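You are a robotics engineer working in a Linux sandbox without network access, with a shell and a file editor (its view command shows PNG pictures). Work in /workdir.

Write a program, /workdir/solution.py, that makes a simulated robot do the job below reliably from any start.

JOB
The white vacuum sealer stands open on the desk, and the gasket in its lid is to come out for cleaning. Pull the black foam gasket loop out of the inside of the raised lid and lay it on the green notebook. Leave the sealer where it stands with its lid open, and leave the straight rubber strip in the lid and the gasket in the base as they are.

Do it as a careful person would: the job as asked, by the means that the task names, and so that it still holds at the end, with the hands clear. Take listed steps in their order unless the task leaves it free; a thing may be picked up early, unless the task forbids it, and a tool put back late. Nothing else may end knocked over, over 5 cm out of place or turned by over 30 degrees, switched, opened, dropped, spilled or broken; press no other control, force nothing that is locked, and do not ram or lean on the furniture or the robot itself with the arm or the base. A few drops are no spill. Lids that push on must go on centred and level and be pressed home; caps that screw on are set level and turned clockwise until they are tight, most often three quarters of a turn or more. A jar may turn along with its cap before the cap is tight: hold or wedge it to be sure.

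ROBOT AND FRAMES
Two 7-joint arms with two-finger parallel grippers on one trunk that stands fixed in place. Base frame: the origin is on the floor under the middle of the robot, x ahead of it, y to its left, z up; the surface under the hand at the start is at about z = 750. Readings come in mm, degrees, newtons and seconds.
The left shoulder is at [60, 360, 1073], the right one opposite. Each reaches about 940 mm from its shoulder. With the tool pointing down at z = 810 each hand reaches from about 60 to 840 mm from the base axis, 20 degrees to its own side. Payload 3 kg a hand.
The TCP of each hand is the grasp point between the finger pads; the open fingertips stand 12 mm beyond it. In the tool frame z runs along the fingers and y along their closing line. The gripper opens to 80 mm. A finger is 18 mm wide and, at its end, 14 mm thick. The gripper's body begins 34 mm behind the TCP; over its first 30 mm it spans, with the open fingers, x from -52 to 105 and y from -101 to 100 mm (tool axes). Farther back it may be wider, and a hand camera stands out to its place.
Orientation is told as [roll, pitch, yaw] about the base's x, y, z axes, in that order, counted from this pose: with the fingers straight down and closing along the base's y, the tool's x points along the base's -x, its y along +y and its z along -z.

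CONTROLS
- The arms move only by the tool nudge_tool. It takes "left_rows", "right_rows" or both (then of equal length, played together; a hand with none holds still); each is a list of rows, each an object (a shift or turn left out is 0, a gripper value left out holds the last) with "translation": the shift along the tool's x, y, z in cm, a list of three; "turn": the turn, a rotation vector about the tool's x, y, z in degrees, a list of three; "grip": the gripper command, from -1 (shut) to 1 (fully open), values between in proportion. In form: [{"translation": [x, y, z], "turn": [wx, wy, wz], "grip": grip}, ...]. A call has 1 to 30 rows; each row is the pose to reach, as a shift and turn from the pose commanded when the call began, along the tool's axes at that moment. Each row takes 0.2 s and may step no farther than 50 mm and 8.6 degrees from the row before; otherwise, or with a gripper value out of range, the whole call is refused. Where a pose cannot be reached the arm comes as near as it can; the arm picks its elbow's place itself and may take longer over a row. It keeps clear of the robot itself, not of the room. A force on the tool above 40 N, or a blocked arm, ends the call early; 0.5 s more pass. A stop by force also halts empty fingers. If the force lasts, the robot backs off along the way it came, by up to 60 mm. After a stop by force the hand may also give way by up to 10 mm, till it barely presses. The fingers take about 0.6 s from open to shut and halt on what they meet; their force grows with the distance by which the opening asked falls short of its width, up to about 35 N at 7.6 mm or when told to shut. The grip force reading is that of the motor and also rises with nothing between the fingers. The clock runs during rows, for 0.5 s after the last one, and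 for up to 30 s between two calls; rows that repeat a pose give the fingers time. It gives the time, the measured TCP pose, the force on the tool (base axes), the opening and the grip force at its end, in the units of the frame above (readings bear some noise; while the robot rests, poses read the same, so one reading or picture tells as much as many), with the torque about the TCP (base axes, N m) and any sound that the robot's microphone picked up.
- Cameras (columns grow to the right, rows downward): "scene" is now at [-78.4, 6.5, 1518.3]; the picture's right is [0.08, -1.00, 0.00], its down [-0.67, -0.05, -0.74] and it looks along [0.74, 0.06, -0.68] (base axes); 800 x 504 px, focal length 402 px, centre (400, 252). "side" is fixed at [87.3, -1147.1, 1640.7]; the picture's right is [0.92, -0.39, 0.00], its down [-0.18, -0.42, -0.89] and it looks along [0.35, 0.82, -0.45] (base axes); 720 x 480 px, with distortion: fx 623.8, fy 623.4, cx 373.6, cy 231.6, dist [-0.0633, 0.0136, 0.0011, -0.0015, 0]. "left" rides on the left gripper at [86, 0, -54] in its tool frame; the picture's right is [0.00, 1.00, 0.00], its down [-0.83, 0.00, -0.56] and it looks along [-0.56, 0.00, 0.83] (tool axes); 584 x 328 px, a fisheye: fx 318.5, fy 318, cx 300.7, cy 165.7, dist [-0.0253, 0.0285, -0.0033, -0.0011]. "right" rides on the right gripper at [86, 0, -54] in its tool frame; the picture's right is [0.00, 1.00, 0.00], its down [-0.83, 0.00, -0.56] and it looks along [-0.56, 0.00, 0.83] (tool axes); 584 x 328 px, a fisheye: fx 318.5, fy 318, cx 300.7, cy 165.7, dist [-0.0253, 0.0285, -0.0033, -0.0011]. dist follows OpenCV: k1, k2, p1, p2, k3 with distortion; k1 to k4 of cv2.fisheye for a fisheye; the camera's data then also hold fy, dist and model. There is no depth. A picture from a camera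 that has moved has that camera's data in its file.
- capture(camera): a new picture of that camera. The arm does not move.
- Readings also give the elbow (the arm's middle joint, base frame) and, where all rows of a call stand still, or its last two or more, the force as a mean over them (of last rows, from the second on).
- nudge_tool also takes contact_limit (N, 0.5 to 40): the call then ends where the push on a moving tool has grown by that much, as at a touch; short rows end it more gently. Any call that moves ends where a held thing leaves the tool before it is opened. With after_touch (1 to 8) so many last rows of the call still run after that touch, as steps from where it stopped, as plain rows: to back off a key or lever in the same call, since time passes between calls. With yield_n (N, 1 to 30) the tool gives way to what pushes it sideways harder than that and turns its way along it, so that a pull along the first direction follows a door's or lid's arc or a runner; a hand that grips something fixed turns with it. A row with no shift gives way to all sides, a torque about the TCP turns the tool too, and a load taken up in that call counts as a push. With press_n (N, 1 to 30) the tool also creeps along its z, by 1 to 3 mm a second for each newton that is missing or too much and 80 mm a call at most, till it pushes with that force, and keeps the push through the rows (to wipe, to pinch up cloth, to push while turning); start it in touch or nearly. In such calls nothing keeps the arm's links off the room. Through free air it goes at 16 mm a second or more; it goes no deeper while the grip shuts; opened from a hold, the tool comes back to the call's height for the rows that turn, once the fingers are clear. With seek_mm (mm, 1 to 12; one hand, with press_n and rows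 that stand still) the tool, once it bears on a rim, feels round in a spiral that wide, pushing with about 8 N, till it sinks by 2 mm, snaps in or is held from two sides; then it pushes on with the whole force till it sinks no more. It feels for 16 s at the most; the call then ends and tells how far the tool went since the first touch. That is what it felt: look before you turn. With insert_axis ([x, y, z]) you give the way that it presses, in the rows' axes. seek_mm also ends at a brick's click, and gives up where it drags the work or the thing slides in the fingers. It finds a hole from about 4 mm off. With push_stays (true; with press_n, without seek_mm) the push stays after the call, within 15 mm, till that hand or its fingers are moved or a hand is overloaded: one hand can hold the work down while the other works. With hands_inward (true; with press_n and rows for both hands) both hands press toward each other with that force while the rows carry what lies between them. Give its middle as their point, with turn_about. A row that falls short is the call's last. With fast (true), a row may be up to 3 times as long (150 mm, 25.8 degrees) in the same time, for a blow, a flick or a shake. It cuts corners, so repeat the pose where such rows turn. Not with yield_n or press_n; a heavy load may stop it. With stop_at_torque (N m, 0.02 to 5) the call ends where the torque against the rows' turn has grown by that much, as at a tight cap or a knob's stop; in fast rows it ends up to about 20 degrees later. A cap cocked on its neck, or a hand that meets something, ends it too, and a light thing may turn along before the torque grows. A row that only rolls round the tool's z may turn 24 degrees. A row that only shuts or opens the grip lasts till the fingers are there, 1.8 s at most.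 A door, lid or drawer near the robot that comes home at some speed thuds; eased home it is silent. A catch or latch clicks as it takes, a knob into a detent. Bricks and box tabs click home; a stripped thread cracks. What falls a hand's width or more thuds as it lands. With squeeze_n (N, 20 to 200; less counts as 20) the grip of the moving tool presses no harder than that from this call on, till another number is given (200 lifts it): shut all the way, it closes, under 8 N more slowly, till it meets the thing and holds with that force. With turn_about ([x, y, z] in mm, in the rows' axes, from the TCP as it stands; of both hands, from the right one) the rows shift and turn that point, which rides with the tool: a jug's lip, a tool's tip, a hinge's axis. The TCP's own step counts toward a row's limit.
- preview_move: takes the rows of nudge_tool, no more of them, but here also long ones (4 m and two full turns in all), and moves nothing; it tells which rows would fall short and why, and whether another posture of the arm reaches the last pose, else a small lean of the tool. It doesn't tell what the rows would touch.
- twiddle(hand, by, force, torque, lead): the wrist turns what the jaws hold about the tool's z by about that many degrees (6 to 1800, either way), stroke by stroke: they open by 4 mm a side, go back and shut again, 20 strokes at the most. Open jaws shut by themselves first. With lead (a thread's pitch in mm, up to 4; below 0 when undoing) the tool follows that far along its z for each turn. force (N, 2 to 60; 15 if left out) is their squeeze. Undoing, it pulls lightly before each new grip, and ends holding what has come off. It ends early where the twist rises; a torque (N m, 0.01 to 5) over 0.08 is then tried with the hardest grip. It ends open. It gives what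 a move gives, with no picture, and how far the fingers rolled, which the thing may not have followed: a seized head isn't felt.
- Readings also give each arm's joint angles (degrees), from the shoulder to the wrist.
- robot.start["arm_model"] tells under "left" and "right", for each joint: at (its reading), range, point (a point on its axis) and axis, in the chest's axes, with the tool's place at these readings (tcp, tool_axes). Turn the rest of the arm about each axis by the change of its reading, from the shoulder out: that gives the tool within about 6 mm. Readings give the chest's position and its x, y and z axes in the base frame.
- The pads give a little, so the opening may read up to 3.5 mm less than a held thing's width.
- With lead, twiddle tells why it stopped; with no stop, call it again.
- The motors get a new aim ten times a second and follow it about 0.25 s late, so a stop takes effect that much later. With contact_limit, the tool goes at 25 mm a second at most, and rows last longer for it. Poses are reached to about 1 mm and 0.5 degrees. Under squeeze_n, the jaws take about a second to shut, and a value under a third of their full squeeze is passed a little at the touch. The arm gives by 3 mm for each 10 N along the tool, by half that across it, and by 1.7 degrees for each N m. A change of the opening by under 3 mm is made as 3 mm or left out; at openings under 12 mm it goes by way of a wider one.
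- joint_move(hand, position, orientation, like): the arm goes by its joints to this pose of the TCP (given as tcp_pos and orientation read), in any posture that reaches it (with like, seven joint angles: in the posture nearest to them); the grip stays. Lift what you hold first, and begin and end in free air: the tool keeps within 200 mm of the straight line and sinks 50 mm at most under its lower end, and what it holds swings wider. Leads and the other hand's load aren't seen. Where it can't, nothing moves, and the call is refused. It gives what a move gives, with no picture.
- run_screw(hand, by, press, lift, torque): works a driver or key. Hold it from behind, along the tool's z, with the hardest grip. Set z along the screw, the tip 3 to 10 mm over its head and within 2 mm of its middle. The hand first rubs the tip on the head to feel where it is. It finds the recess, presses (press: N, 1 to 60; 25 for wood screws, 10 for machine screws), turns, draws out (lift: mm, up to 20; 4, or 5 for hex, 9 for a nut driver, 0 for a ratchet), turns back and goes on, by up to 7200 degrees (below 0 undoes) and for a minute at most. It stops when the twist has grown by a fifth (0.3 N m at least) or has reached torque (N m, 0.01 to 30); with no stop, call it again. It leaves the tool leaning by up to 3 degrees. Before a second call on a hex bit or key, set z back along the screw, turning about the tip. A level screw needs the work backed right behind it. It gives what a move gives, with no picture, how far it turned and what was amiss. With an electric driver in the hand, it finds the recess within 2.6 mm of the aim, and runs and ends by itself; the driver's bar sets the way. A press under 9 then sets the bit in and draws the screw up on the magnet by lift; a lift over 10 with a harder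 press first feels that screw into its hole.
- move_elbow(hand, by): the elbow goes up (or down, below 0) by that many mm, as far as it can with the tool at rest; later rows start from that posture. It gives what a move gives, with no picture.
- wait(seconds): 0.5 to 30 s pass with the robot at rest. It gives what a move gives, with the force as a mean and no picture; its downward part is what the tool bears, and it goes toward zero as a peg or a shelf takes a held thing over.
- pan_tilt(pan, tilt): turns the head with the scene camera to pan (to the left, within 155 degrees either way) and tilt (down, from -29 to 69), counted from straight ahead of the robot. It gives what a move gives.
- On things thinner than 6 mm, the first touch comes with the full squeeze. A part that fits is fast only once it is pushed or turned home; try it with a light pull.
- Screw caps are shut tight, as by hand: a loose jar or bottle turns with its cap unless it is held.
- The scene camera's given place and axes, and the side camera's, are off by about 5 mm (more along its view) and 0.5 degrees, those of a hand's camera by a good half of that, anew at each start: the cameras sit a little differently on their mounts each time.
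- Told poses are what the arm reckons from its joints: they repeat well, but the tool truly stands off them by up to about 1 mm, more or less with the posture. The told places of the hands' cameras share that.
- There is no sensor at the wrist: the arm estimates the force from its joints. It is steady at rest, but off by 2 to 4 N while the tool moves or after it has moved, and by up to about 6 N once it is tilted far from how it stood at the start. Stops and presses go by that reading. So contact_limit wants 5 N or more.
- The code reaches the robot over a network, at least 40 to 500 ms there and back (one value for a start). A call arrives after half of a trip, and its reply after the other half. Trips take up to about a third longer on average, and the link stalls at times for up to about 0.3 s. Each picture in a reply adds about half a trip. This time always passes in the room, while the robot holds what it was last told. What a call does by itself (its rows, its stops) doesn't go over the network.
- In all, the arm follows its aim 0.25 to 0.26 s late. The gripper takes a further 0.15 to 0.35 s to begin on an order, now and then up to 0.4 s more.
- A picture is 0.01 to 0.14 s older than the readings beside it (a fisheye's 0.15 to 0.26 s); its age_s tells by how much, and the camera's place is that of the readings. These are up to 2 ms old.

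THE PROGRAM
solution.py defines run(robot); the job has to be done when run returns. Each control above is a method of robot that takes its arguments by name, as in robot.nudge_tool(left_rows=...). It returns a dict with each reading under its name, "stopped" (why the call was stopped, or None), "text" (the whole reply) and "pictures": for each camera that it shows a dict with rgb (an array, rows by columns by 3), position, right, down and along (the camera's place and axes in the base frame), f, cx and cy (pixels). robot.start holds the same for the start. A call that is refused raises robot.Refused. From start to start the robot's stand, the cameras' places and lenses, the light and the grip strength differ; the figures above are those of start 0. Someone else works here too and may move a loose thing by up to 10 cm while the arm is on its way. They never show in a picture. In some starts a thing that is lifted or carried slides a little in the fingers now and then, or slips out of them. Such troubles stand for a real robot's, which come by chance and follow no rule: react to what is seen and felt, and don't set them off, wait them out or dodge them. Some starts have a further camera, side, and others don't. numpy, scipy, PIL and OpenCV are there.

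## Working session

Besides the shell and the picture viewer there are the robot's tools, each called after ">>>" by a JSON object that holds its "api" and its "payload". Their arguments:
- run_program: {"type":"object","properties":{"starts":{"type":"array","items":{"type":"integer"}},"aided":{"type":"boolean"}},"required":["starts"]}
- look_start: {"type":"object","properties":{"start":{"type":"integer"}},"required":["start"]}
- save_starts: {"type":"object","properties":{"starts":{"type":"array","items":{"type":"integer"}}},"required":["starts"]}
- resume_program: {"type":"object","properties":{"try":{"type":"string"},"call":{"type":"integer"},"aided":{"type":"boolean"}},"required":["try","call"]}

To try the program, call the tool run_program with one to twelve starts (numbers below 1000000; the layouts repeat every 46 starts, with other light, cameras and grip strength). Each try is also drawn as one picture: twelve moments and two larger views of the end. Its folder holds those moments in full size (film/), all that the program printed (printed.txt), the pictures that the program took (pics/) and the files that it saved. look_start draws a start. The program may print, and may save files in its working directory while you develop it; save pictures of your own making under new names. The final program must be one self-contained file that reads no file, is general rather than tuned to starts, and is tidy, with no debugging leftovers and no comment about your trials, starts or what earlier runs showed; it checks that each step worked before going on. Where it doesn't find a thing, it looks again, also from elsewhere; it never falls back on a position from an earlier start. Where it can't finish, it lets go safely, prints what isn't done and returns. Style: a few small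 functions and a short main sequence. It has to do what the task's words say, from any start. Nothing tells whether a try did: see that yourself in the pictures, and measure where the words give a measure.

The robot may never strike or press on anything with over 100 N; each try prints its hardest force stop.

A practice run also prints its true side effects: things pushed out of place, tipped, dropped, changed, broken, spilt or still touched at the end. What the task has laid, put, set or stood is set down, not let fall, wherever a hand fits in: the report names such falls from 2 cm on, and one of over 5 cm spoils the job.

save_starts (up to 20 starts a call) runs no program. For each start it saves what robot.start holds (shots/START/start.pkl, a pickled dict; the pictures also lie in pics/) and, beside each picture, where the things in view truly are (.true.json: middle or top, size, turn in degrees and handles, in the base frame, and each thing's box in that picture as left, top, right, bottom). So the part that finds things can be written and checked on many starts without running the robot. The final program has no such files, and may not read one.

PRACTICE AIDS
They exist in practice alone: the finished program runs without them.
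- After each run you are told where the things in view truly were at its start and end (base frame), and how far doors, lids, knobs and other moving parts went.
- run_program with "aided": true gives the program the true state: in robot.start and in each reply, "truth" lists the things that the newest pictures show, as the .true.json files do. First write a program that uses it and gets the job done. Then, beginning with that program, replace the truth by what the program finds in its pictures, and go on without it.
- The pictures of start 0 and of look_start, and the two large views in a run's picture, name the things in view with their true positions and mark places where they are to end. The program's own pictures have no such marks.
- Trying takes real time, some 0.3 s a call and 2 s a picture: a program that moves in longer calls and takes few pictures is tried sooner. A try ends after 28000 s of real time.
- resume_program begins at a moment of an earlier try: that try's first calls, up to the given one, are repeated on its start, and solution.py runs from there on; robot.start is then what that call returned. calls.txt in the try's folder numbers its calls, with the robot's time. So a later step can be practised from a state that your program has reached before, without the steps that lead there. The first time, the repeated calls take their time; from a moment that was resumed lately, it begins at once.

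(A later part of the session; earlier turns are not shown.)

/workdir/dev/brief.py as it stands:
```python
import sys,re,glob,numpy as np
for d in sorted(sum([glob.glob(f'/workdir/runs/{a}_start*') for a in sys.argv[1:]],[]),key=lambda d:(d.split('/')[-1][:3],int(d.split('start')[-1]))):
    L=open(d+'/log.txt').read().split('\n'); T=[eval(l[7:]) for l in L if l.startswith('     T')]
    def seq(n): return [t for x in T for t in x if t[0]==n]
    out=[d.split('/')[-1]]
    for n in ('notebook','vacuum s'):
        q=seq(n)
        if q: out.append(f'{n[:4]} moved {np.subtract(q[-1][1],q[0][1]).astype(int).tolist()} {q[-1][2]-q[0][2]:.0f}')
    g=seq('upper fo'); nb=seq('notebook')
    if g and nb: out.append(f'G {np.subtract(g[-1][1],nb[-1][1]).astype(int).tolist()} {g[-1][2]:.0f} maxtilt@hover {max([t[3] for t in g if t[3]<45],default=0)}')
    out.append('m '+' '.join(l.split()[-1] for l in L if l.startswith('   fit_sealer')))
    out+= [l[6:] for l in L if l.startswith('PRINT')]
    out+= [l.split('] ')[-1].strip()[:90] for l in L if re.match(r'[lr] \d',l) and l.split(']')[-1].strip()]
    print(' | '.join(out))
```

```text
truly, at the start (base frame, mm): sealer lid middle [863.0, 18.0, 815.0], turned to 93.0 degrees (shut 0.0, open 93.0); notebook middle [590.0, -120.0, 756.0], turned -90.0 degrees; function two key middle [793.0, 339.0, 861.0], slid to -0.0 (shut 0.0, open 3.0); function three key middle [803.0, 323.0, 861.0], slid to -0.0 (shut 0.0, open 3.0); function one key middle [783.0, 355.0, 861.0], slid to -0.0 (shut 0.0, open 3.0); function four key middle [813.0, 307.0, 861.0], slid to -0.0 (shut 0.0, open 3.0); function five key middle [828.0, 283.0, 861.0], slid to -0.0 (shut 0.0, open 3.0); escape key middle [762.0, 387.0, 861.0], slid to -0.0 (shut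 0.0, open 3.0); three key middle [788.0, 336.0, 840.0], slid to -0.0 (shut 0.0, open 3.0); function six key middle [838.0, 267.0, 861.0], slid to -0.0 (shut 0.0, open 3.0); four key middle [799.0, 320.0, 840.0], slid to -0.0 (shut 0.0, open 3.0); two key middle [778.0, 352.0, 840.0], slid to -0.0 (shut 0.0, open 3.0); five key middle [809.0, 304.0, 840.0], slid to -0.0 (shut 0.0, open 3.0); one key middle [768.0, 368.0, 840.0], slid to -0.0 (shut 0.0, open 3.0); six key middle [819.0, 288.0, 840.0], slid to -0.0 (shut 0.0, open 3.0); function seven key middle [849.0, 250.0, 861.0], slid to -0.0 (shut 0.0, open 3.0)
truly, at the end (base frame, mm): sealer lid middle [867.0, 18.0, 813.0], turned to 100.0 degrees (shut 0.0, open 93.0); new sealing strip length middle [600.0, -474.0, 753.0], turned to -0.0 degrees (shut 0.0, open 50.0); new sealing strip length middle [600.0, -516.0, 753.0], turned to -0.0 degrees (shut 0.0, open 50.0); pink mouse left button middle [670.0, 389.0, 774.0], slid to -0.0 (shut 0.0, open 1.0); escape key middle [762.0, 387.0, 861.0], slid to -0.0 (shut 0.0, open 3.0); new sealing strip length middle [600.0, -558.0, 753.0], turned to 0.0 degrees (shut 0.0, open 50.0); pink mouse middle [679.0, 355.0, 769.0], turned -8.0 degrees; pink mouse right button middle [698.0, 385.0, 774.0], slid to -0.0 (shut 0.0, open 1.0); grave key middle [758.0, 384.0, 840.0], slid to -0.0 (shut 0.0, open 3.0); round mouse mat middle [668.0, 317.0, 751.0], turned -90.0 degrees; steel screw dish middle [662.0, -515.0, 760.0], turned -90.0 degrees; one key middle [768.0, 368.0, 840.0], slid to -0.0 (shut 0.0, open 3.0); tab key middle [757.0, 378.0, 822.0], slid to -0.0 (shut 0.0, open 3.0); function one key middle [783.0, 355.0, 861.0], slid to -0.0 (shut 0.0, open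 3.0); new sealing strip middle [600.0, -600.0, 754.0], turned -90.0 degrees; two key middle [778.0, 352.0, 840.0], slid to -0.0 (shut 0.0, open 3.0)
truly, parts that move: sealer lid turns from 0 (shut) to 93 (open) degrees: 93 at the start, 93 to 100 on the way, 100 at the end; function two key slides from 0 (shut) to 3 (open) mm: -0 at the start, -0 to -0 on the way, -0 at the end; function three key slides from 0 (shut) to 3 (open) mm: -0 at the start, -0 to -0 on the way, -0 at the end; function one key slides from 0 (shut) to 3 (open) mm: -0 at the start, -0 to -0 on the way, -0 at the end; function four key slides from 0 (shut) to 3 (open) mm: -0 at the start, -0 to -0 on the way, -0 at the end; function five key slides from 0 (shut) to 3 (open) mm: -0 at the start, -0 to -0 on the way, -0 at the end; escape key slides from 0 (shut) to 3 (open) mm: -0 at the start, -0 to -0 on the way, -0 at the end; three key slides from 0 (shut) to 3 (open) mm: -0 at the start, -0 to -0 on the way, -0 at the end
Traceback (most recent call last):
  File "solution.py", line 484, in run
    _run(robot)
    ~~~~^^^^^^^
  File "solution.py", line 456, in run
    view, base, notebook = survey(robot)
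                           ~~~~~~^^^^^^^
  File "solution.py", line 334, in survey
    raise Trouble('the sealer or the notebook is not in sight')
<run_path>.Trouble: the sealer or the notebook is not in sight

start 19: the program ran to its end; ended at 71 s after 41 calls; force stops 0; side effects: none; picture: runs/019_start19/film.png
truly, at the start (base frame, mm): sealer lid middle [813.0, 18.0, 815.0], turned to 93.0 degrees (shut 0.0, open 93.0); escape key middle [712.0, 387.0, 861.0], slid to -0.0 (shut 0.0, open 3.0); function one key middle [733.0, 355.0, 861.0], slid to -0.0 (shut 0.0, open 3.0); notebook middle [540.0, -120.0, 756.0], turned -90.0 degrees; function two key middle [743.0, 339.0, 861.0], slid to -0.0 (shut 0.0, open 3.0); grave key middle [708.0, 384.0, 840.0], slid to -0.0 (shut 0.0, open 3.0); function three key middle [753.0, 323.0, 861.0], slid to -0.0 (shut 0.0, open 3.0); one key middle [718.0, 368.0, 840.0], slid to -0.0 (shut 0.0, open 3.0); two key middle [728.0, 352.0, 840.0], slid to -0.0 (shut 0.0, open 3.0); function four key middle [763.0, 307.0, 861.0], slid to -0.0 (shut 0.0, open 3.0); three key middle [738.0, 336.0, 840.0], slid to -0.0 (shut 0.0, open 3.0); tab key middle [707.0, 378.0, 822.0], slid to -0.0 (shut 0.0, open 3.0); four key middle [749.0, 320.0, 840.0], slid to -0.0 (shut 0.0, open 3.0); q key middle [719.0, 358.0, 822.0], slid to -0.0 (shut 0.0, open 3.0); w key middle [730.0, 342.0, 822.0], slid to -0.0 (shut 0.0, open 3.0); pink mouse left button middle [620.0, 389.0, 774.0], slid to -0.0 (shut 0.0, open 1.0)
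truly, at the end (base frame, mm): sealer lid middle [817.0, 18.0, 813.0], turned to 100.0 degrees (shut 0.0, open 93.0); new sealing strip length middle [550.0, -474.0, 753.0], turned to -0.0 degrees (shut 0.0, open 50.0); escape key middle [712.0, 387.0, 861.0], slid to -0.0 (shut 0.0, open 3.0); pink mouse left button middle [620.0, 389.0, 774.0], slid to -0.0 (shut 0.0, open 1.0); new sealing strip length middle [550.0, -516.0, 753.0], turned to -0.0 degrees (shut 0.0, open 50.0); grave key middle [708.0, 384.0, 840.0], slid to -0.0 (shut 0.0, open 3.0); pink mouse middle [629.0, 355.0, 769.0], turned -8.0 degrees; pink mouse right button middle [648.0, 385.0, 774.0], slid to -0.0 (shut 0.0, open 1.0); one key middle [718.0, 368.0, 840.0], slid to -0.0 (shut 0.0, open 3.0); function one key middle [733.0, 355.0, 861.0], slid to -0.0 (shut 0.0, open 3.0); tab key middle [707.0, 378.0, 822.0], slid to -0.0 (shut 0.0, open 3.0); new sealing strip length middle [550.0, -558.0, 753.0], turned to 0.0 degrees (shut 0.0, open 50.0); two key middle [728.0, 352.0, 840.0], slid to -0.0 (shut 0.0, open 3.0); round mouse mat middle [618.0, 317.0, 751.0], turned -90.0 degrees; steel screw dish middle [612.0, -515.0, 760.0], turned -90.0 degrees; function two key middle [743.0, 339.0, 861.0], slid to -0.0 (shut 0.0, open 3.0)
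truly, parts that move: sealer lid turns from 0 (shut) to 93 (open) degrees: 93 at the start, 93 to 100 on the way, 100 at the end; escape key slides from 0 (shut) to 3 (open) mm: -0 at the start, -0 to -0 on the way, -0 at the end; function one key slides from 0 (shut) to 3 (open) mm: -0 at the start, -0 to -0 on the way, -0 at the end; function two key slides from 0 (shut) to 3 (open) mm: -0 at the start, -0 to -0 on the way, -0 at the end; grave key slides from 0 (shut) to 3 (open) mm: -0 at the start, -0 to -0 on the way, -0 at the end; function three key slides from 0 (shut) to 3 (open) mm: -0 at the start, -0 to -0 on the way, -0 at the end; one key slides from 0 (shut) to 3 (open) mm: -0 at the start, -0 to -0 on the way, -0 at the end; two key slides from 0 (shut) to 3 (open) mm: -0 at the start, -0 to -0 on the way, -0 at the end
the right hand did not get to its place
[49. 67.  3.] 0.09

start 20: the program ran to its end; ended at 79 s after 48 calls; force stops 0; side effects: none; picture: runs/019_start20/film.png
truly, at the start (base frame, mm): sealer lid middle [763.0, 18.0, 815.0], turned to 93.0 degrees (shut 0.0, open 93.0); notebook middle [490.0, -120.0, 756.0], turned -90.0 degrees; function three key middle [703.0, 323.0, 861.0], slid to -0.0 (shut 0.0, open 3.0); function two key middle [693.0, 339.0, 861.0], slid to -0.0 (shut 0.0, open 3.0); function four key middle [713.0, 307.0, 861.0], slid to -0.0 (shut 0.0, open 3.0); function one key middle [683.0, 355.0, 861.0], slid to -0.0 (shut 0.0, open 3.0); rubber sealing strip length middle [771.0, -108.0, 829.0], turned to -0.0 degrees (shut 0.0, open 50.0); function five key middle [728.0, 283.0, 861.0], slid to -0.0 (shut 0.0, open 3.0); escape key middle [662.0, 387.0, 861.0], slid to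 -0.0 (shut 0.0, open 3.0); rubber sealing strip length middle [765.0, -67.0, 829.0], turned to 0.0 degrees (shut 0.0, open 50.0); function six key middle [738.0, 267.0, 861.0], slid to -0.0 (shut 0.0, open 3.0); four key middle [699.0, 320.0, 840.0], slid to -0.0 (shut 0.0, open 3.0); three key middle [688.0, 336.0, 840.0], slid to -0.0 (shut 0.0, open 3.0); five key middle [709.0, 304.0, 840.0], slid to -0.0 (shut 0.0, open 3.0); two key middle [678.0, 352.0, 840.0], slid to -0.0 (shut 0.0, open 3.0); six key middle [719.0, 288.0, 840.0], slid to -0.0 (shut 0.0, open 3.0)
truly, at the end (base frame, mm): sealer lid middle [767.0, 18.0, 813.0], turned to 100.0 degrees (shut 0.0, open 93.0); escape key middle [662.0, 387.0, 861.0], slid to -0.0 (shut 0.0, open 3.0); grave key middle [658.0, 384.0, 840.0], slid to -0.0 (shut 0.0, open 3.0); pink mouse top button middle [581.0, 367.0, 783.0], slid to -0.0 (shut 0.0, open 1.0); pink mouse left button middle [570.0, 389.0, 774.0], slid to -0.0 (shut 0.0, open 1.0); function one key middle [683.0, 355.0, 861.0], slid to -0.0 (shut 0.0, open 3.0); one key middle [668.0, 368.0, 840.0], slid to -0.0 (shut 0.0, open 3.0); tab key middle [657.0, 378.0, 822.0], slid to -0.0 (shut 0.0, open 3.0); new sealing strip length middle [500.0, -474.0, 753.0], turned to -0.0 degrees (shut 0.0, open 50.0); pink mouse right button middle [598.0, 385.0, 774.0], slid to -0.0 (shut 0.0, open 1.0); function two key middle [693.0, 339.0, 861.0], slid to -0.0 (shut 0.0, open 3.0); two key middle [678.0, 352.0, 840.0], slid to -0.0 (shut 0.0, open 3.0); pink mouse middle [579.0, 355.0, 769.0], turned -8.0 degrees; q key middle [669.0, 358.0, 822.0], slid to -0.0 (shut 0.0, open 3.0); caps lock key middle [654.0, 374.0, 803.0], slid to -0.0 (shut 0.0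, open 3.0); new sealing strip length middle [500.0, -516.0, 753.0], turned to -0.0 degrees (shut 0.0, open 50.0)
truly, parts that move: sealer lid turns from 0 (shut) to 93 (open) degrees: 93 at the start, 93 to 100 on the way, 100 at the end; function three key slides from 0 (shut) to 3 (open) mm: -0 at the start, -0 to -0 on the way, -0 at the end; function two key slides from 0 (shut) to 3 (open) mm: -0 at the start, -0 to -0 on the way, -0 at the end; function four key slides from 0 (shut) to 3 (open) mm: -0 at the start, -0 to -0 on the way, -0 at the end; function one key slides from 0 (shut) to 3 (open) mm: -0 at the start, -0 to -0 on the way, -0 at the end; rubber sealing strip length turns from 0 (shut) to 50 (open) degrees: -0 at the start, -0 to -0 on the way, -0 at the end; function five key slides from 0 (shut) to 3 (open) mm: -0 at the start, -0 to -0 on the way, -0 at the end; escape key slides from 0 (shut) to 3 (open) mm: -0 at the start, -0 to -0 on the way, -0 at the end
[-1. -1.  3.] 0.5

start 21: the program ran to its end; ended at 80 s after 48 calls; force stops 0; side effects: none; picture: runs/019_start21/film.png
truly, at the start (base frame, mm): sealer lid middle [813.0, -32.0, 815.0], turned to 93.0 degrees (shut 0.0, open 93.0); pink mouse top button middle [631.0, 317.0, 783.0], slid to -0.0 (shut 0.0, open 1.0); escape key middle [712.0, 337.0, 861.0], slid to -0.0 (shut 0.0, open 3.0); pink mouse left button middle [620.0, 339.0, 774.0], slid to -0.0 (shut 0.0, open 1.0); grave key middle [708.0, 334.0, 840.0], slid to -0.0 (shut 0.0, open 3.0); pink mouse middle [629.0, 305.0, 769.0], turned -8.0 degrees; function one key middle [732.0, 305.0, 861.0], slid to -0.0 (shut 0.0, open 3.0); one key middle [718.0, 318.0, 840.0], slid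 to -0.0 (shut 0.0, open 3.0); round mouse mat middle [618.0, 267.0, 751.0], turned -90.0 degrees; pink mouse wheel middle [634.0, 341.0, 772.0], turned to 0.0 degrees (shut 0.0, open 360.0); function two key middle [743.0, 289.0, 861.0], slid to -0.0 (shut 0.0, open 3.0); two key middle [728.0, 302.0, 840.0], slid to -0.0 (shut 0.0, open 3.0); tab key middle [707.0, 328.0, 822.0], slid to -0.0 (shut 0.0, open 3.0); pink mouse right button middle [648.0, 335.0, 774.0], slid to -0.0 (shut 0.0, open 1.0); q key middle [719.0, 308.0, 822.0], slid to -0.0 (shut 0.0, open 3.0); three key middle [738.0, 286.0, 840.0], slid to -0.0 (shut 0.0, open 3.0)
truly, at the end (base frame, mm): sealer lid middle [817.0, -32.0, 813.0], turned to 100.0 degrees (shut 0.0, open 93.0); escape key middle [712.0, 337.0, 861.0], slid to -0.0 (shut 0.0, open 3.0); pink mouse left button middle [620.0, 339.0, 774.0], slid to -0.0 (shut 0.0, open 1.0); new sealing strip length middle [550.0, -524.0, 753.0], turned to -0.0 degrees (shut 0.0, open 50.0); grave key middle [708.0, 334.0, 840.0], slid to -0.0 (shut 0.0, open 3.0); pink mouse right button middle [648.0, 335.0, 774.0], slid to -0.0 (shut 0.0, open 1.0); one key middle [718.0, 318.0, 840.0], slid to -0.0 (shut 0.0, open 3.0); pink mouse middle [629.0, 305.0, 769.0], turned -8.0 degrees; tab key middle [707.0, 328.0, 822.0], slid to -0.0 (shut 0.0, open 3.0); function one key middle [732.0, 305.0, 861.0], slid to -0.0 (shut 0.0, open 3.0); new sealing strip length middle [550.0, -566.0, 753.0], turned to -0.0 degrees (shut 0.0, open 50.0); two key middle [728.0, 302.0, 840.0], slid to -0.0 (shut 0.0, open 3.0); caps lock key middle [704.0, 324.0, 803.0], slid to -0.0 (shut 0.0, open 3.0); q key middle [719.0, 308.0, 822.0], slid to -0.0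 (shut 0.0, open 3.0); function two key middle [743.0, 289.0, 861.0], slid to -0.0 (shut 0.0, open 3.0); round mouse mat middle [618.0, 267.0, 751.0], turned -90.0 degrees
truly, parts that move: sealer lid turns from 0 (shut) to 93 (open) degrees: 93 at the start, 93 to 100 on the way, 100 at the end; pink mouse top button slides from 0 (shut) to 1 (open) mm: -0 at the start, -0 to -0 on the way, -0 at the end; escape key slides from 0 (shut) to 3 (open) mm: -0 at the start, -0 to -0 on the way, -0 at the end; pink mouse left button slides from 0 (shut) to 1 (open) mm: -0 at the start, -0 to -0 on the way, -0 at the end; grave key slides from 0 (shut) to 3 (open) mm: -0 at the start, -0 to -0 on the way, -0 at the end; function one key slides from 0 (shut) to 3 (open) mm: -0 at the start, -0 to -0 on the way, -0 at the end; one key slides from 0 (shut) to 3 (open) mm: -0 at the start, -0 to -0 on the way, -0 at the end; pink mouse wheel turns from 0 (shut) to 360 (open) degrees: 0 at the start, 0 to 0 on the way, 0 at the end
[-5.  1.  3.] 0.39

start 22: the program ran to its end; ended at 86 s after 48 calls; force stops 0; side effects: none; picture: runs/019_start22/film.png
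truly, at the start (base frame, mm): sealer lid middle [813.0, 68.0, 815.0], turned to 93.0 degrees (shut 0.0, open 93.0); rubber sealing strip length middle [821.0, -58.0, 829.0], turned to -0.0 degrees (shut 0.0, open 50.0); notebook middle [540.0, -70.0, 756.0], turned -90.0 degrees; pink mouse top button middle [631.0, 417.0, 783.0], slid to -0.0 (shut 0.0, open 1.0); round mouse mat middle [618.0, 367.0, 751.0], turned -90.0 degrees; rubber sealing strip length middle [815.0, -17.0, 829.0], turned to 0.0 degrees (shut 0.0, open 50.0); pink mouse middle [629.0, 405.0, 769.0], turned -8.0 degrees; escape key middle [712.0, 437.0, 861.0], slid to -0.0 (shut 0.0, open 3.0); function one key middle [733.0, 405.0, 861.0], slid to -0.0 (shut 0.0, open 3.0); function two key middle [743.0, 389.0, 861.0], slid to -0.0 (shut 0.0, open 3.0); function three key middle [753.0, 373.0, 861.0], slid to -0.0 (shut 0.0, open 3.0); pink mouse left button middle [620.0, 439.0, 774.0], slid to -0.0 (shut 0.0, open 1.0); one key middle [718.0, 418.0, 840.0], slid to -0.0 (shut 0.0, open 3.0); grave key middle [708.0, 434.0, 840.0], slid to -0.0 (shut 0.0, open 3.0); two key middle [728.0, 402.0, 840.0], slid to -0.0 (shut 0.0, open 3.0); function four key middle [763.0, 357.0, 861.0], slid to -0.0 (shut 0.0, open 3.0)
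truly, at the end (base frame, mm): sealer lid middle [817.0, 68.0, 813.0], turned to 100.0 degrees (shut 0.0, open 93.0); new sealing strip length middle [550.0, -424.0, 753.0], turned to -0.0 degrees (shut 0.0, open 50.0); new sealing strip length middle [550.0, -466.0, 753.0], turned to -0.0 degrees (shut 0.0, open 50.0); escape key middle [712.0, 437.0, 861.0], slid to -0.0 (shut 0.0, open 3.0); pink mouse left button middle [620.0, 439.0, 774.0], slid to -0.0 (shut 0.0, open 1.0); new sealing strip length middle [550.0, -508.0, 753.0], turned to 0.0 degrees (shut 0.0, open 50.0); grave key middle [708.0, 434.0, 840.0], slid to -0.0 (shut 0.0, open 3.0); pink mouse middle [629.0, 405.0, 769.0], turned -8.0 degrees; function one key middle [733.0, 405.0, 861.0], slid to -0.0 (shut 0.0, open 3.0); one key middle [718.0, 418.0, 840.0], slid to -0.0 (shut 0.0, open 3.0); steel screw dish middle [612.0, -465.0, 760.0], turned -90.0 degrees; pink mouse right button middle [648.0, 435.0, 774.0], slid to -0.0 (shut 0.0, open 1.0); round mouse mat middle [618.0, 367.0, 751.0], turned -90.0 degrees; tab key middle [707.0, 428.0, 822.0], slid to -0.0 (shut 0.0, open 3.0); new sealing strip middle [550.0, -550.0, 754.0], turned -90.0 degrees; two key middle [728.0, 402.0, 840.0], slid to -0.0 (shut 0.0, open 3.0)
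truly, parts that move: sealer lid turns from 0 (shut) to 93 (open) degrees: 93 at the start, 93 to 100 on the way, 100 at the end; rubber sealing strip length turns from 0 (shut) to 50 (open) degrees: -0 at the start, -0 to -0 on the way, -0 at the end; pink mouse top button slides from 0 (shut) to 1 (open) mm: -0 at the start, -0 to -0 on the way, -0 at the end; rubber sealing strip length turns from 0 (shut) to 50 (open) degrees: 0 at the start, 0 to 0 on the way, 0 at the end; escape key slides from 0 (shut) to 3 (open) mm: -0 at the start, -0 to -0 on the way, -0 at the end; function one key slides from 0 (shut) to 3 (open) mm: -0 at the start, -0 to -0 on the way, -0 at the end; function two key slides from 0 (shut) to 3 (open) mm: -0 at the start, -0 to -0 on the way, -0 at the end; function three key slides from 0 (shut) to 3 (open) mm: -0 at the start, -0 to -0 on the way, -0 at the end
[-4.  2.  3.] 0.39

start 23: the program ran to its end; ended at 92 s after 48 calls; force stops 0; side effects: none; picture: runs/019_start23/film.png
truly, at the start (base frame, mm): sealer lid middle [863.0, 18.0, 815.0], turned to 93.0 degrees (shut 0.0, open 93.0); notebook middle [590.0, -120.0, 756.0], turned -90.0 degrees; pink mouse rear side button middle [649.0, 354.0, 772.0], slid to -0.0 (shut 0.0, open 1.0); round mouse mat middle [668.0, 317.0, 751.0], turned -90.0 degrees; scrap of tape middle [687.0, 68.0, 751.0], turned -70.0 degrees; pink mouse front side button middle [651.0, 369.0, 771.0], slid to -0.0 (shut 0.0, open 1.0); pink mouse top button middle [681.0, 367.0, 783.0], slid to -0.0 (shut 0.0, open 1.0); pink mouse middle [679.0, 355.0, 769.0], turned -8.0 degrees; pink mouse left button middle [670.0, 389.0, 774.0], slid to -0.0 (shut 0.0, open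 1.0); pink mouse wheel middle [684.0, 391.0, 772.0], turned to 0.0 degrees (shut 0.0, open 360.0); function one key middle [783.0, 355.0, 861.0], slid to -0.0 (shut 0.0, open 3.0); function two key middle [793.0, 339.0, 861.0], slid to -0.0 (shut 0.0, open 3.0); pink mouse right button middle [698.0, 385.0, 774.0], slid to -0.0 (shut 0.0, open 1.0); escape key middle [762.0, 387.0, 861.0], slid to -0.0 (shut 0.0, open 3.0); function three key middle [803.0, 323.0, 861.0], slid to -0.0 (shut 0.0, open 3.0); two key middle [778.0, 352.0, 840.0], slid to -0.0 (shut 0.0, open 3.0)
truly, at the end (base frame, mm): sealer lid middle [867.0, 18.0, 813.0], turned to 100.0 degrees (shut 0.0, open 93.0); new sealing strip length middle [600.0, -474.0, 753.0], turned to -0.0 degrees (shut 0.0, open 50.0); pink mouse rear side button middle [649.0, 354.0, 772.0], slid to -0.0 (shut 0.0, open 1.0); pink mouse front side button middle [651.0, 369.0, 771.0], slid to -0.0 (shut 0.0, open 1.0); new sealing strip length middle [600.0, -516.0, 753.0], turned to -0.0 degrees (shut 0.0, open 50.0); pink mouse left button middle [670.0, 389.0, 774.0], slid to -0.0 (shut 0.0, open 1.0); pink mouse top button middle [681.0, 367.0, 783.0], slid to -0.0 (shut 0.0, open 1.0); pink mouse wheel middle [684.0, 391.0, 772.0], turned to 0.0 degrees (shut 0.0, open 360.0); escape key middle [762.0, 387.0, 861.0], slid to -0.0 (shut 0.0, open 3.0); new sealing strip length middle [600.0, -558.0, 753.0], turned to 0.0 degrees (shut 0.0, open 50.0); pink mouse middle [679.0, 355.0, 769.0], turned -8.0 degrees; pink mouse right button middle [698.0, 385.0, 774.0], slid to -0.0 (shut 0.0, open 1.0); grave key middle [758.0, 384.0, 840.0], slid to -0.0 (shut 0.0, open 3.0); steel screw dish middle [662.0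, -515.0, 760.0], turned -90.0 degrees; round mouse mat middle [668.0, 317.0, 751.0], turned -90.0 degrees; one key middle [768.0, 368.0, 840.0], slid to -0.0 (shut 0.0, open 3.0)
truly, parts that move: sealer lid turns from 0 (shut) to 93 (open) degrees: 93 at the start, 93 to 100 on the way, 100 at the end; pink mouse rear side button slides from 0 (shut) to 1 (open) mm: -0 at the start, -0 to -0 on the way, -0 at the end; pink mouse front side button slides from 0 (shut) to 1 (open) mm: -0 at the start, -0 to -0 on the way, -0 at the end; pink mouse top button slides from 0 (shut) to 1 (open) mm: -0 at the start, -0 to -0 on the way, -0 at the end; pink mouse left button slides from 0 (shut) to 1 (open) mm: -0 at the start, -0 to -0 on the way, -0 at the end; pink mouse wheel turns from 0 (shut) to 360 (open) degrees: 0 at the start, 0 to 0 on the way, 0 at the end; function one key slides from 0 (shut) to 3 (open) mm: -0 at the start, -0 to -0 on the way, -0 at the end; function two key slides from 0 (shut) to 3 (open) mm: -0 at the start, -0 to -0 on the way, -0 at the end
[-0. -1.  3.] 0.31
```

```bash
cd /workdir && python dev/brief.py 019
```

```text
019_start12 | note moved [0, 0, 0] 0 | vacu moved [0, 0, 0] 0 | G [-2, -2, 10] -146 maxtilt@hover 3 | m 0.50 0.35 0.33 0.33 0.27 0.35 | [0. 1. 3.] 0.44
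019_start13 | note moved [0, 0, 0] 0 | vacu moved [0, 0, 0] 0 | G [-3, -2, 10] -148 maxtilt@hover 3 | m 0.33 0.33 0.33 0.31 0.26 0.21 0.23 | [-4.  3.  3.] 0.42
019_start14 | note moved [0, 0, 0] 0 | vacu moved [0, 0, 0] 0 | G [-2, -4, 10] -147 maxtilt@hover 5 | m 0.46 0.30 0.27 0.31 0.27 0.30 | [-2. -2.  3.] 0.46
019_start15 | note moved [0, 0, 0] 0 | vacu moved [0, 0, 0] 0 | G [-1, -1, 10] -146 maxtilt@hover 3 | m 0.33 0.37 0.35 0.33 0.28 0.23 | [-1.  1.  3.] 0.33
019_start16 | note moved [0, 0, 0] 0 | vacu moved [0, 0, 0] 0 | G [-4, 2, 10] -142 maxtilt@hover 1 | m 0.43 0.37 0.35 0.26 0.23 0.30 | [-3.  4.  3.] 0.42
019_start17 | note moved [0, 0, 0] 0 | vacu moved [0, 0, 0] 0 | G [-2, -2, 10] -146 maxtilt@hover 3 | m 0.36 0.38 0.35 0.27 0.24 0.25 | [-2.  0.  3.] 0.37
019_start18 | note moved [0, 0, 0] 0 | vacu moved [0, 0, 0] 0 | G [-4, -1, 10] -145 maxtilt@hover 3 | m 0.27 0.35 0.34 0.29 0.24 0.18 0.21 0.22
019_start19 | note moved [0, 0, 0] 0 | vacu moved [0, 0, 0] 0 | G [172, 130, -3] -82 maxtilt@hover 0 | m 0.42 0.33 0.30 0.34 0.28 0.28 | the right hand did not get to its place | [49. 67.  3.] 0.09 | stopped in row 4 (right hand): the held thing left the tool; the commanded pose is now the
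019_start20 | note moved [0, 0, 0] 0 | vacu moved [0, 0, 0] 0 | G [-2, -4, 10] -145 maxtilt@hover 2 | m 0.51 0.36 0.34 0.32 0.28 0.34 | [-1. -1.  3.] 0.5
019_start21 | note moved [0, 0, 0] 0 | vacu moved [0, 0, 0] 0 | G [-6, 0, 10] -146 maxtilt@hover 1 | m 0.38 0.34 0.33 0.30 0.29 0.25 | [-5.  1.  3.] 0.39
019_start22 | note moved [0, 0, 0] 0 | vacu moved [0, 0, 0] 0 | G [-4, -1, 10] -149 maxtilt@hover 1 | m 0.41 0.32 0.30 0.31 0.22 0.27 | [-4.  2.  3.] 0.39
019_start23 | note moved [0, 0, 0] 0 | vacu moved [0, 0, 0] 0 | G [-2, -3, 10] -147 maxtilt@hover 4 | m 0.34 0.35 0.31 0.31 0.28 0.23 | [-0. -1.  3.] 0.31
```

```bash
cd /workdir && sed -n '/gap 2\|gap 1\./,$p' runs/019_start19/log.txt | cut -c1-330 | head -30; tail -12 runs/019_start19/calls.txt | cut -c1-200; ls runs/019_start19/film; python - <<'E'
import cv2,glob
f=sorted(glob.glob('/workdir/runs/019_start19/pics/*_scene.png'))[-2]
i=cv2.imread(f)[200:400,300:560]; cv2.imwrite('/tmp/v/m.png',cv2.resize(i,None,fx=4,fy=4,interpolation=cv2.INTER_CUBIC))
E
```

```text
r 43.3 [ 811.3 -126.8  806.2] F [-5.4 -2.5  1.3] gap 2.0 q [ 35  57 -21  81 114  24 -64]  
     T [('upper fo', [807.0, 17.0, 808.0], -82.0, 80), ('vacuum s', [770.0, 12.0, 768.0], -82.0, 0)]
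r 45.7 [ 802.8 -125.8  806.5] F [-0.3 -0.6 -0.4] gap 2.0 q [ 36  56 -22  84 116  24 -66]  
     T [('upper fo', [800.0, 19.0, 803.0], -83.0, 83), ('vacuum s', [770.0, 12.0, 768.0], -82.0, 1)]
r 47.8 [ 791.3 -128.   807.9] F [-0.5 -0.7 -0.9] gap 2.0 q [ 37  54 -22  87 118  24 -68]  
     T [('upper fo', [788.0, 17.0, 805.0], -83.0, 83), ('vacuum s', [770.0, 12.0, 768.0], -82.0, 1)]
l 49.5 [763.1  26.3 829.6] F [ 1.1  1.1 -1.1] gap 60.0 q [ 21  51   7  86 -91  27  20]  
     T [('upper fo', [789.0, 17.0, 804.0], -83.0, 83), ('vacuum s', [770.0, 12.0, 768.0], -82.0, 0)]
l 51.1 [688.1  15.6 954.3] F [ 0.8 -0.2 -1.1] gap 60.0 q [ 21  28  11 106 -82  31  14]  
r 52.6 [ 725.  -136.6  819.1] F [-0.7 -0.6 -0.1] gap 0.0 q [ 40  44 -22 103 129  26 -81] stopped in row 4 (right hand): the held thing left the tool; the commanded pose is now the measured one 
     T [('upper fo', [712.0, 10.0, 753.0], -82.0, 0), ('vacuum s', [770.0, 12.0, 768.0], -82.0, 0), ('notebook', [540.0, -120.0, 756.0], -90.0, 0)]
PRINT the right hand did not get to its place
r 54.4 [ 724.7 -136.3  950.1] F [-0.6 -0.1  0.4] gap 80.0 q [ 41  28 -21 108 108  19 -64]  
     T [('upper fo', [712.0, 10.0, 753.0], -82.0, 0), ('vacuum s', [770.0, 12.0, 768.0], -82.0, 0)]
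r 58.6 [ 450.6 -399.6 1049.8] F [-0.3 -1.5 -1.2] gap 80.0 q [ -1 -26  -5 148  -2  58  -4]  
l 59.9 [688.5  15.4 954.3] F [ 1.4 -0.1  0.5] gap 80.0 q [ 21  28  11 105 -82  31  14]  
l 62.6 [ 450.2  400.2 1050.6] F [-2.6  2.5 -0.9] gap 80.0 q [ -5 -26  -1 148  -1  58  -5]  
   fit_sealer [813.4  28.3 784. ] rv[0.  0.  7.9] lid 3.0 0.28
   fit [ 551.1 -112.1  762.5] rv[0. 0. 0.] 0.89
   fit [599.7 -45.  765.5] rv[ 69.   69.5 -69. ] 0.09
PRINT [49. 67.  3.] 0.09
30 49.5 s nudge_tool
31 51.1 s nudge_tool
32 52.6 s nudge_tool
33 54.4 s nudge_tool
34 58.6 s joint_move
35 59.9 s nudge_tool
36 62.6 s joint_move
37 63.8 s pan_tilt
38 64.9 s wait
39 65.1 s capture
40 70.5 s pan_tilt
41 70.6 s capture
00_0s.png
01_6s.png
02_13s.png
03_18s.png
04_25s.png
05_38s.png
06_43s.png
07_59s.png
08_64s.png
09_65s.png
10_71s.png
11_71s.png
```

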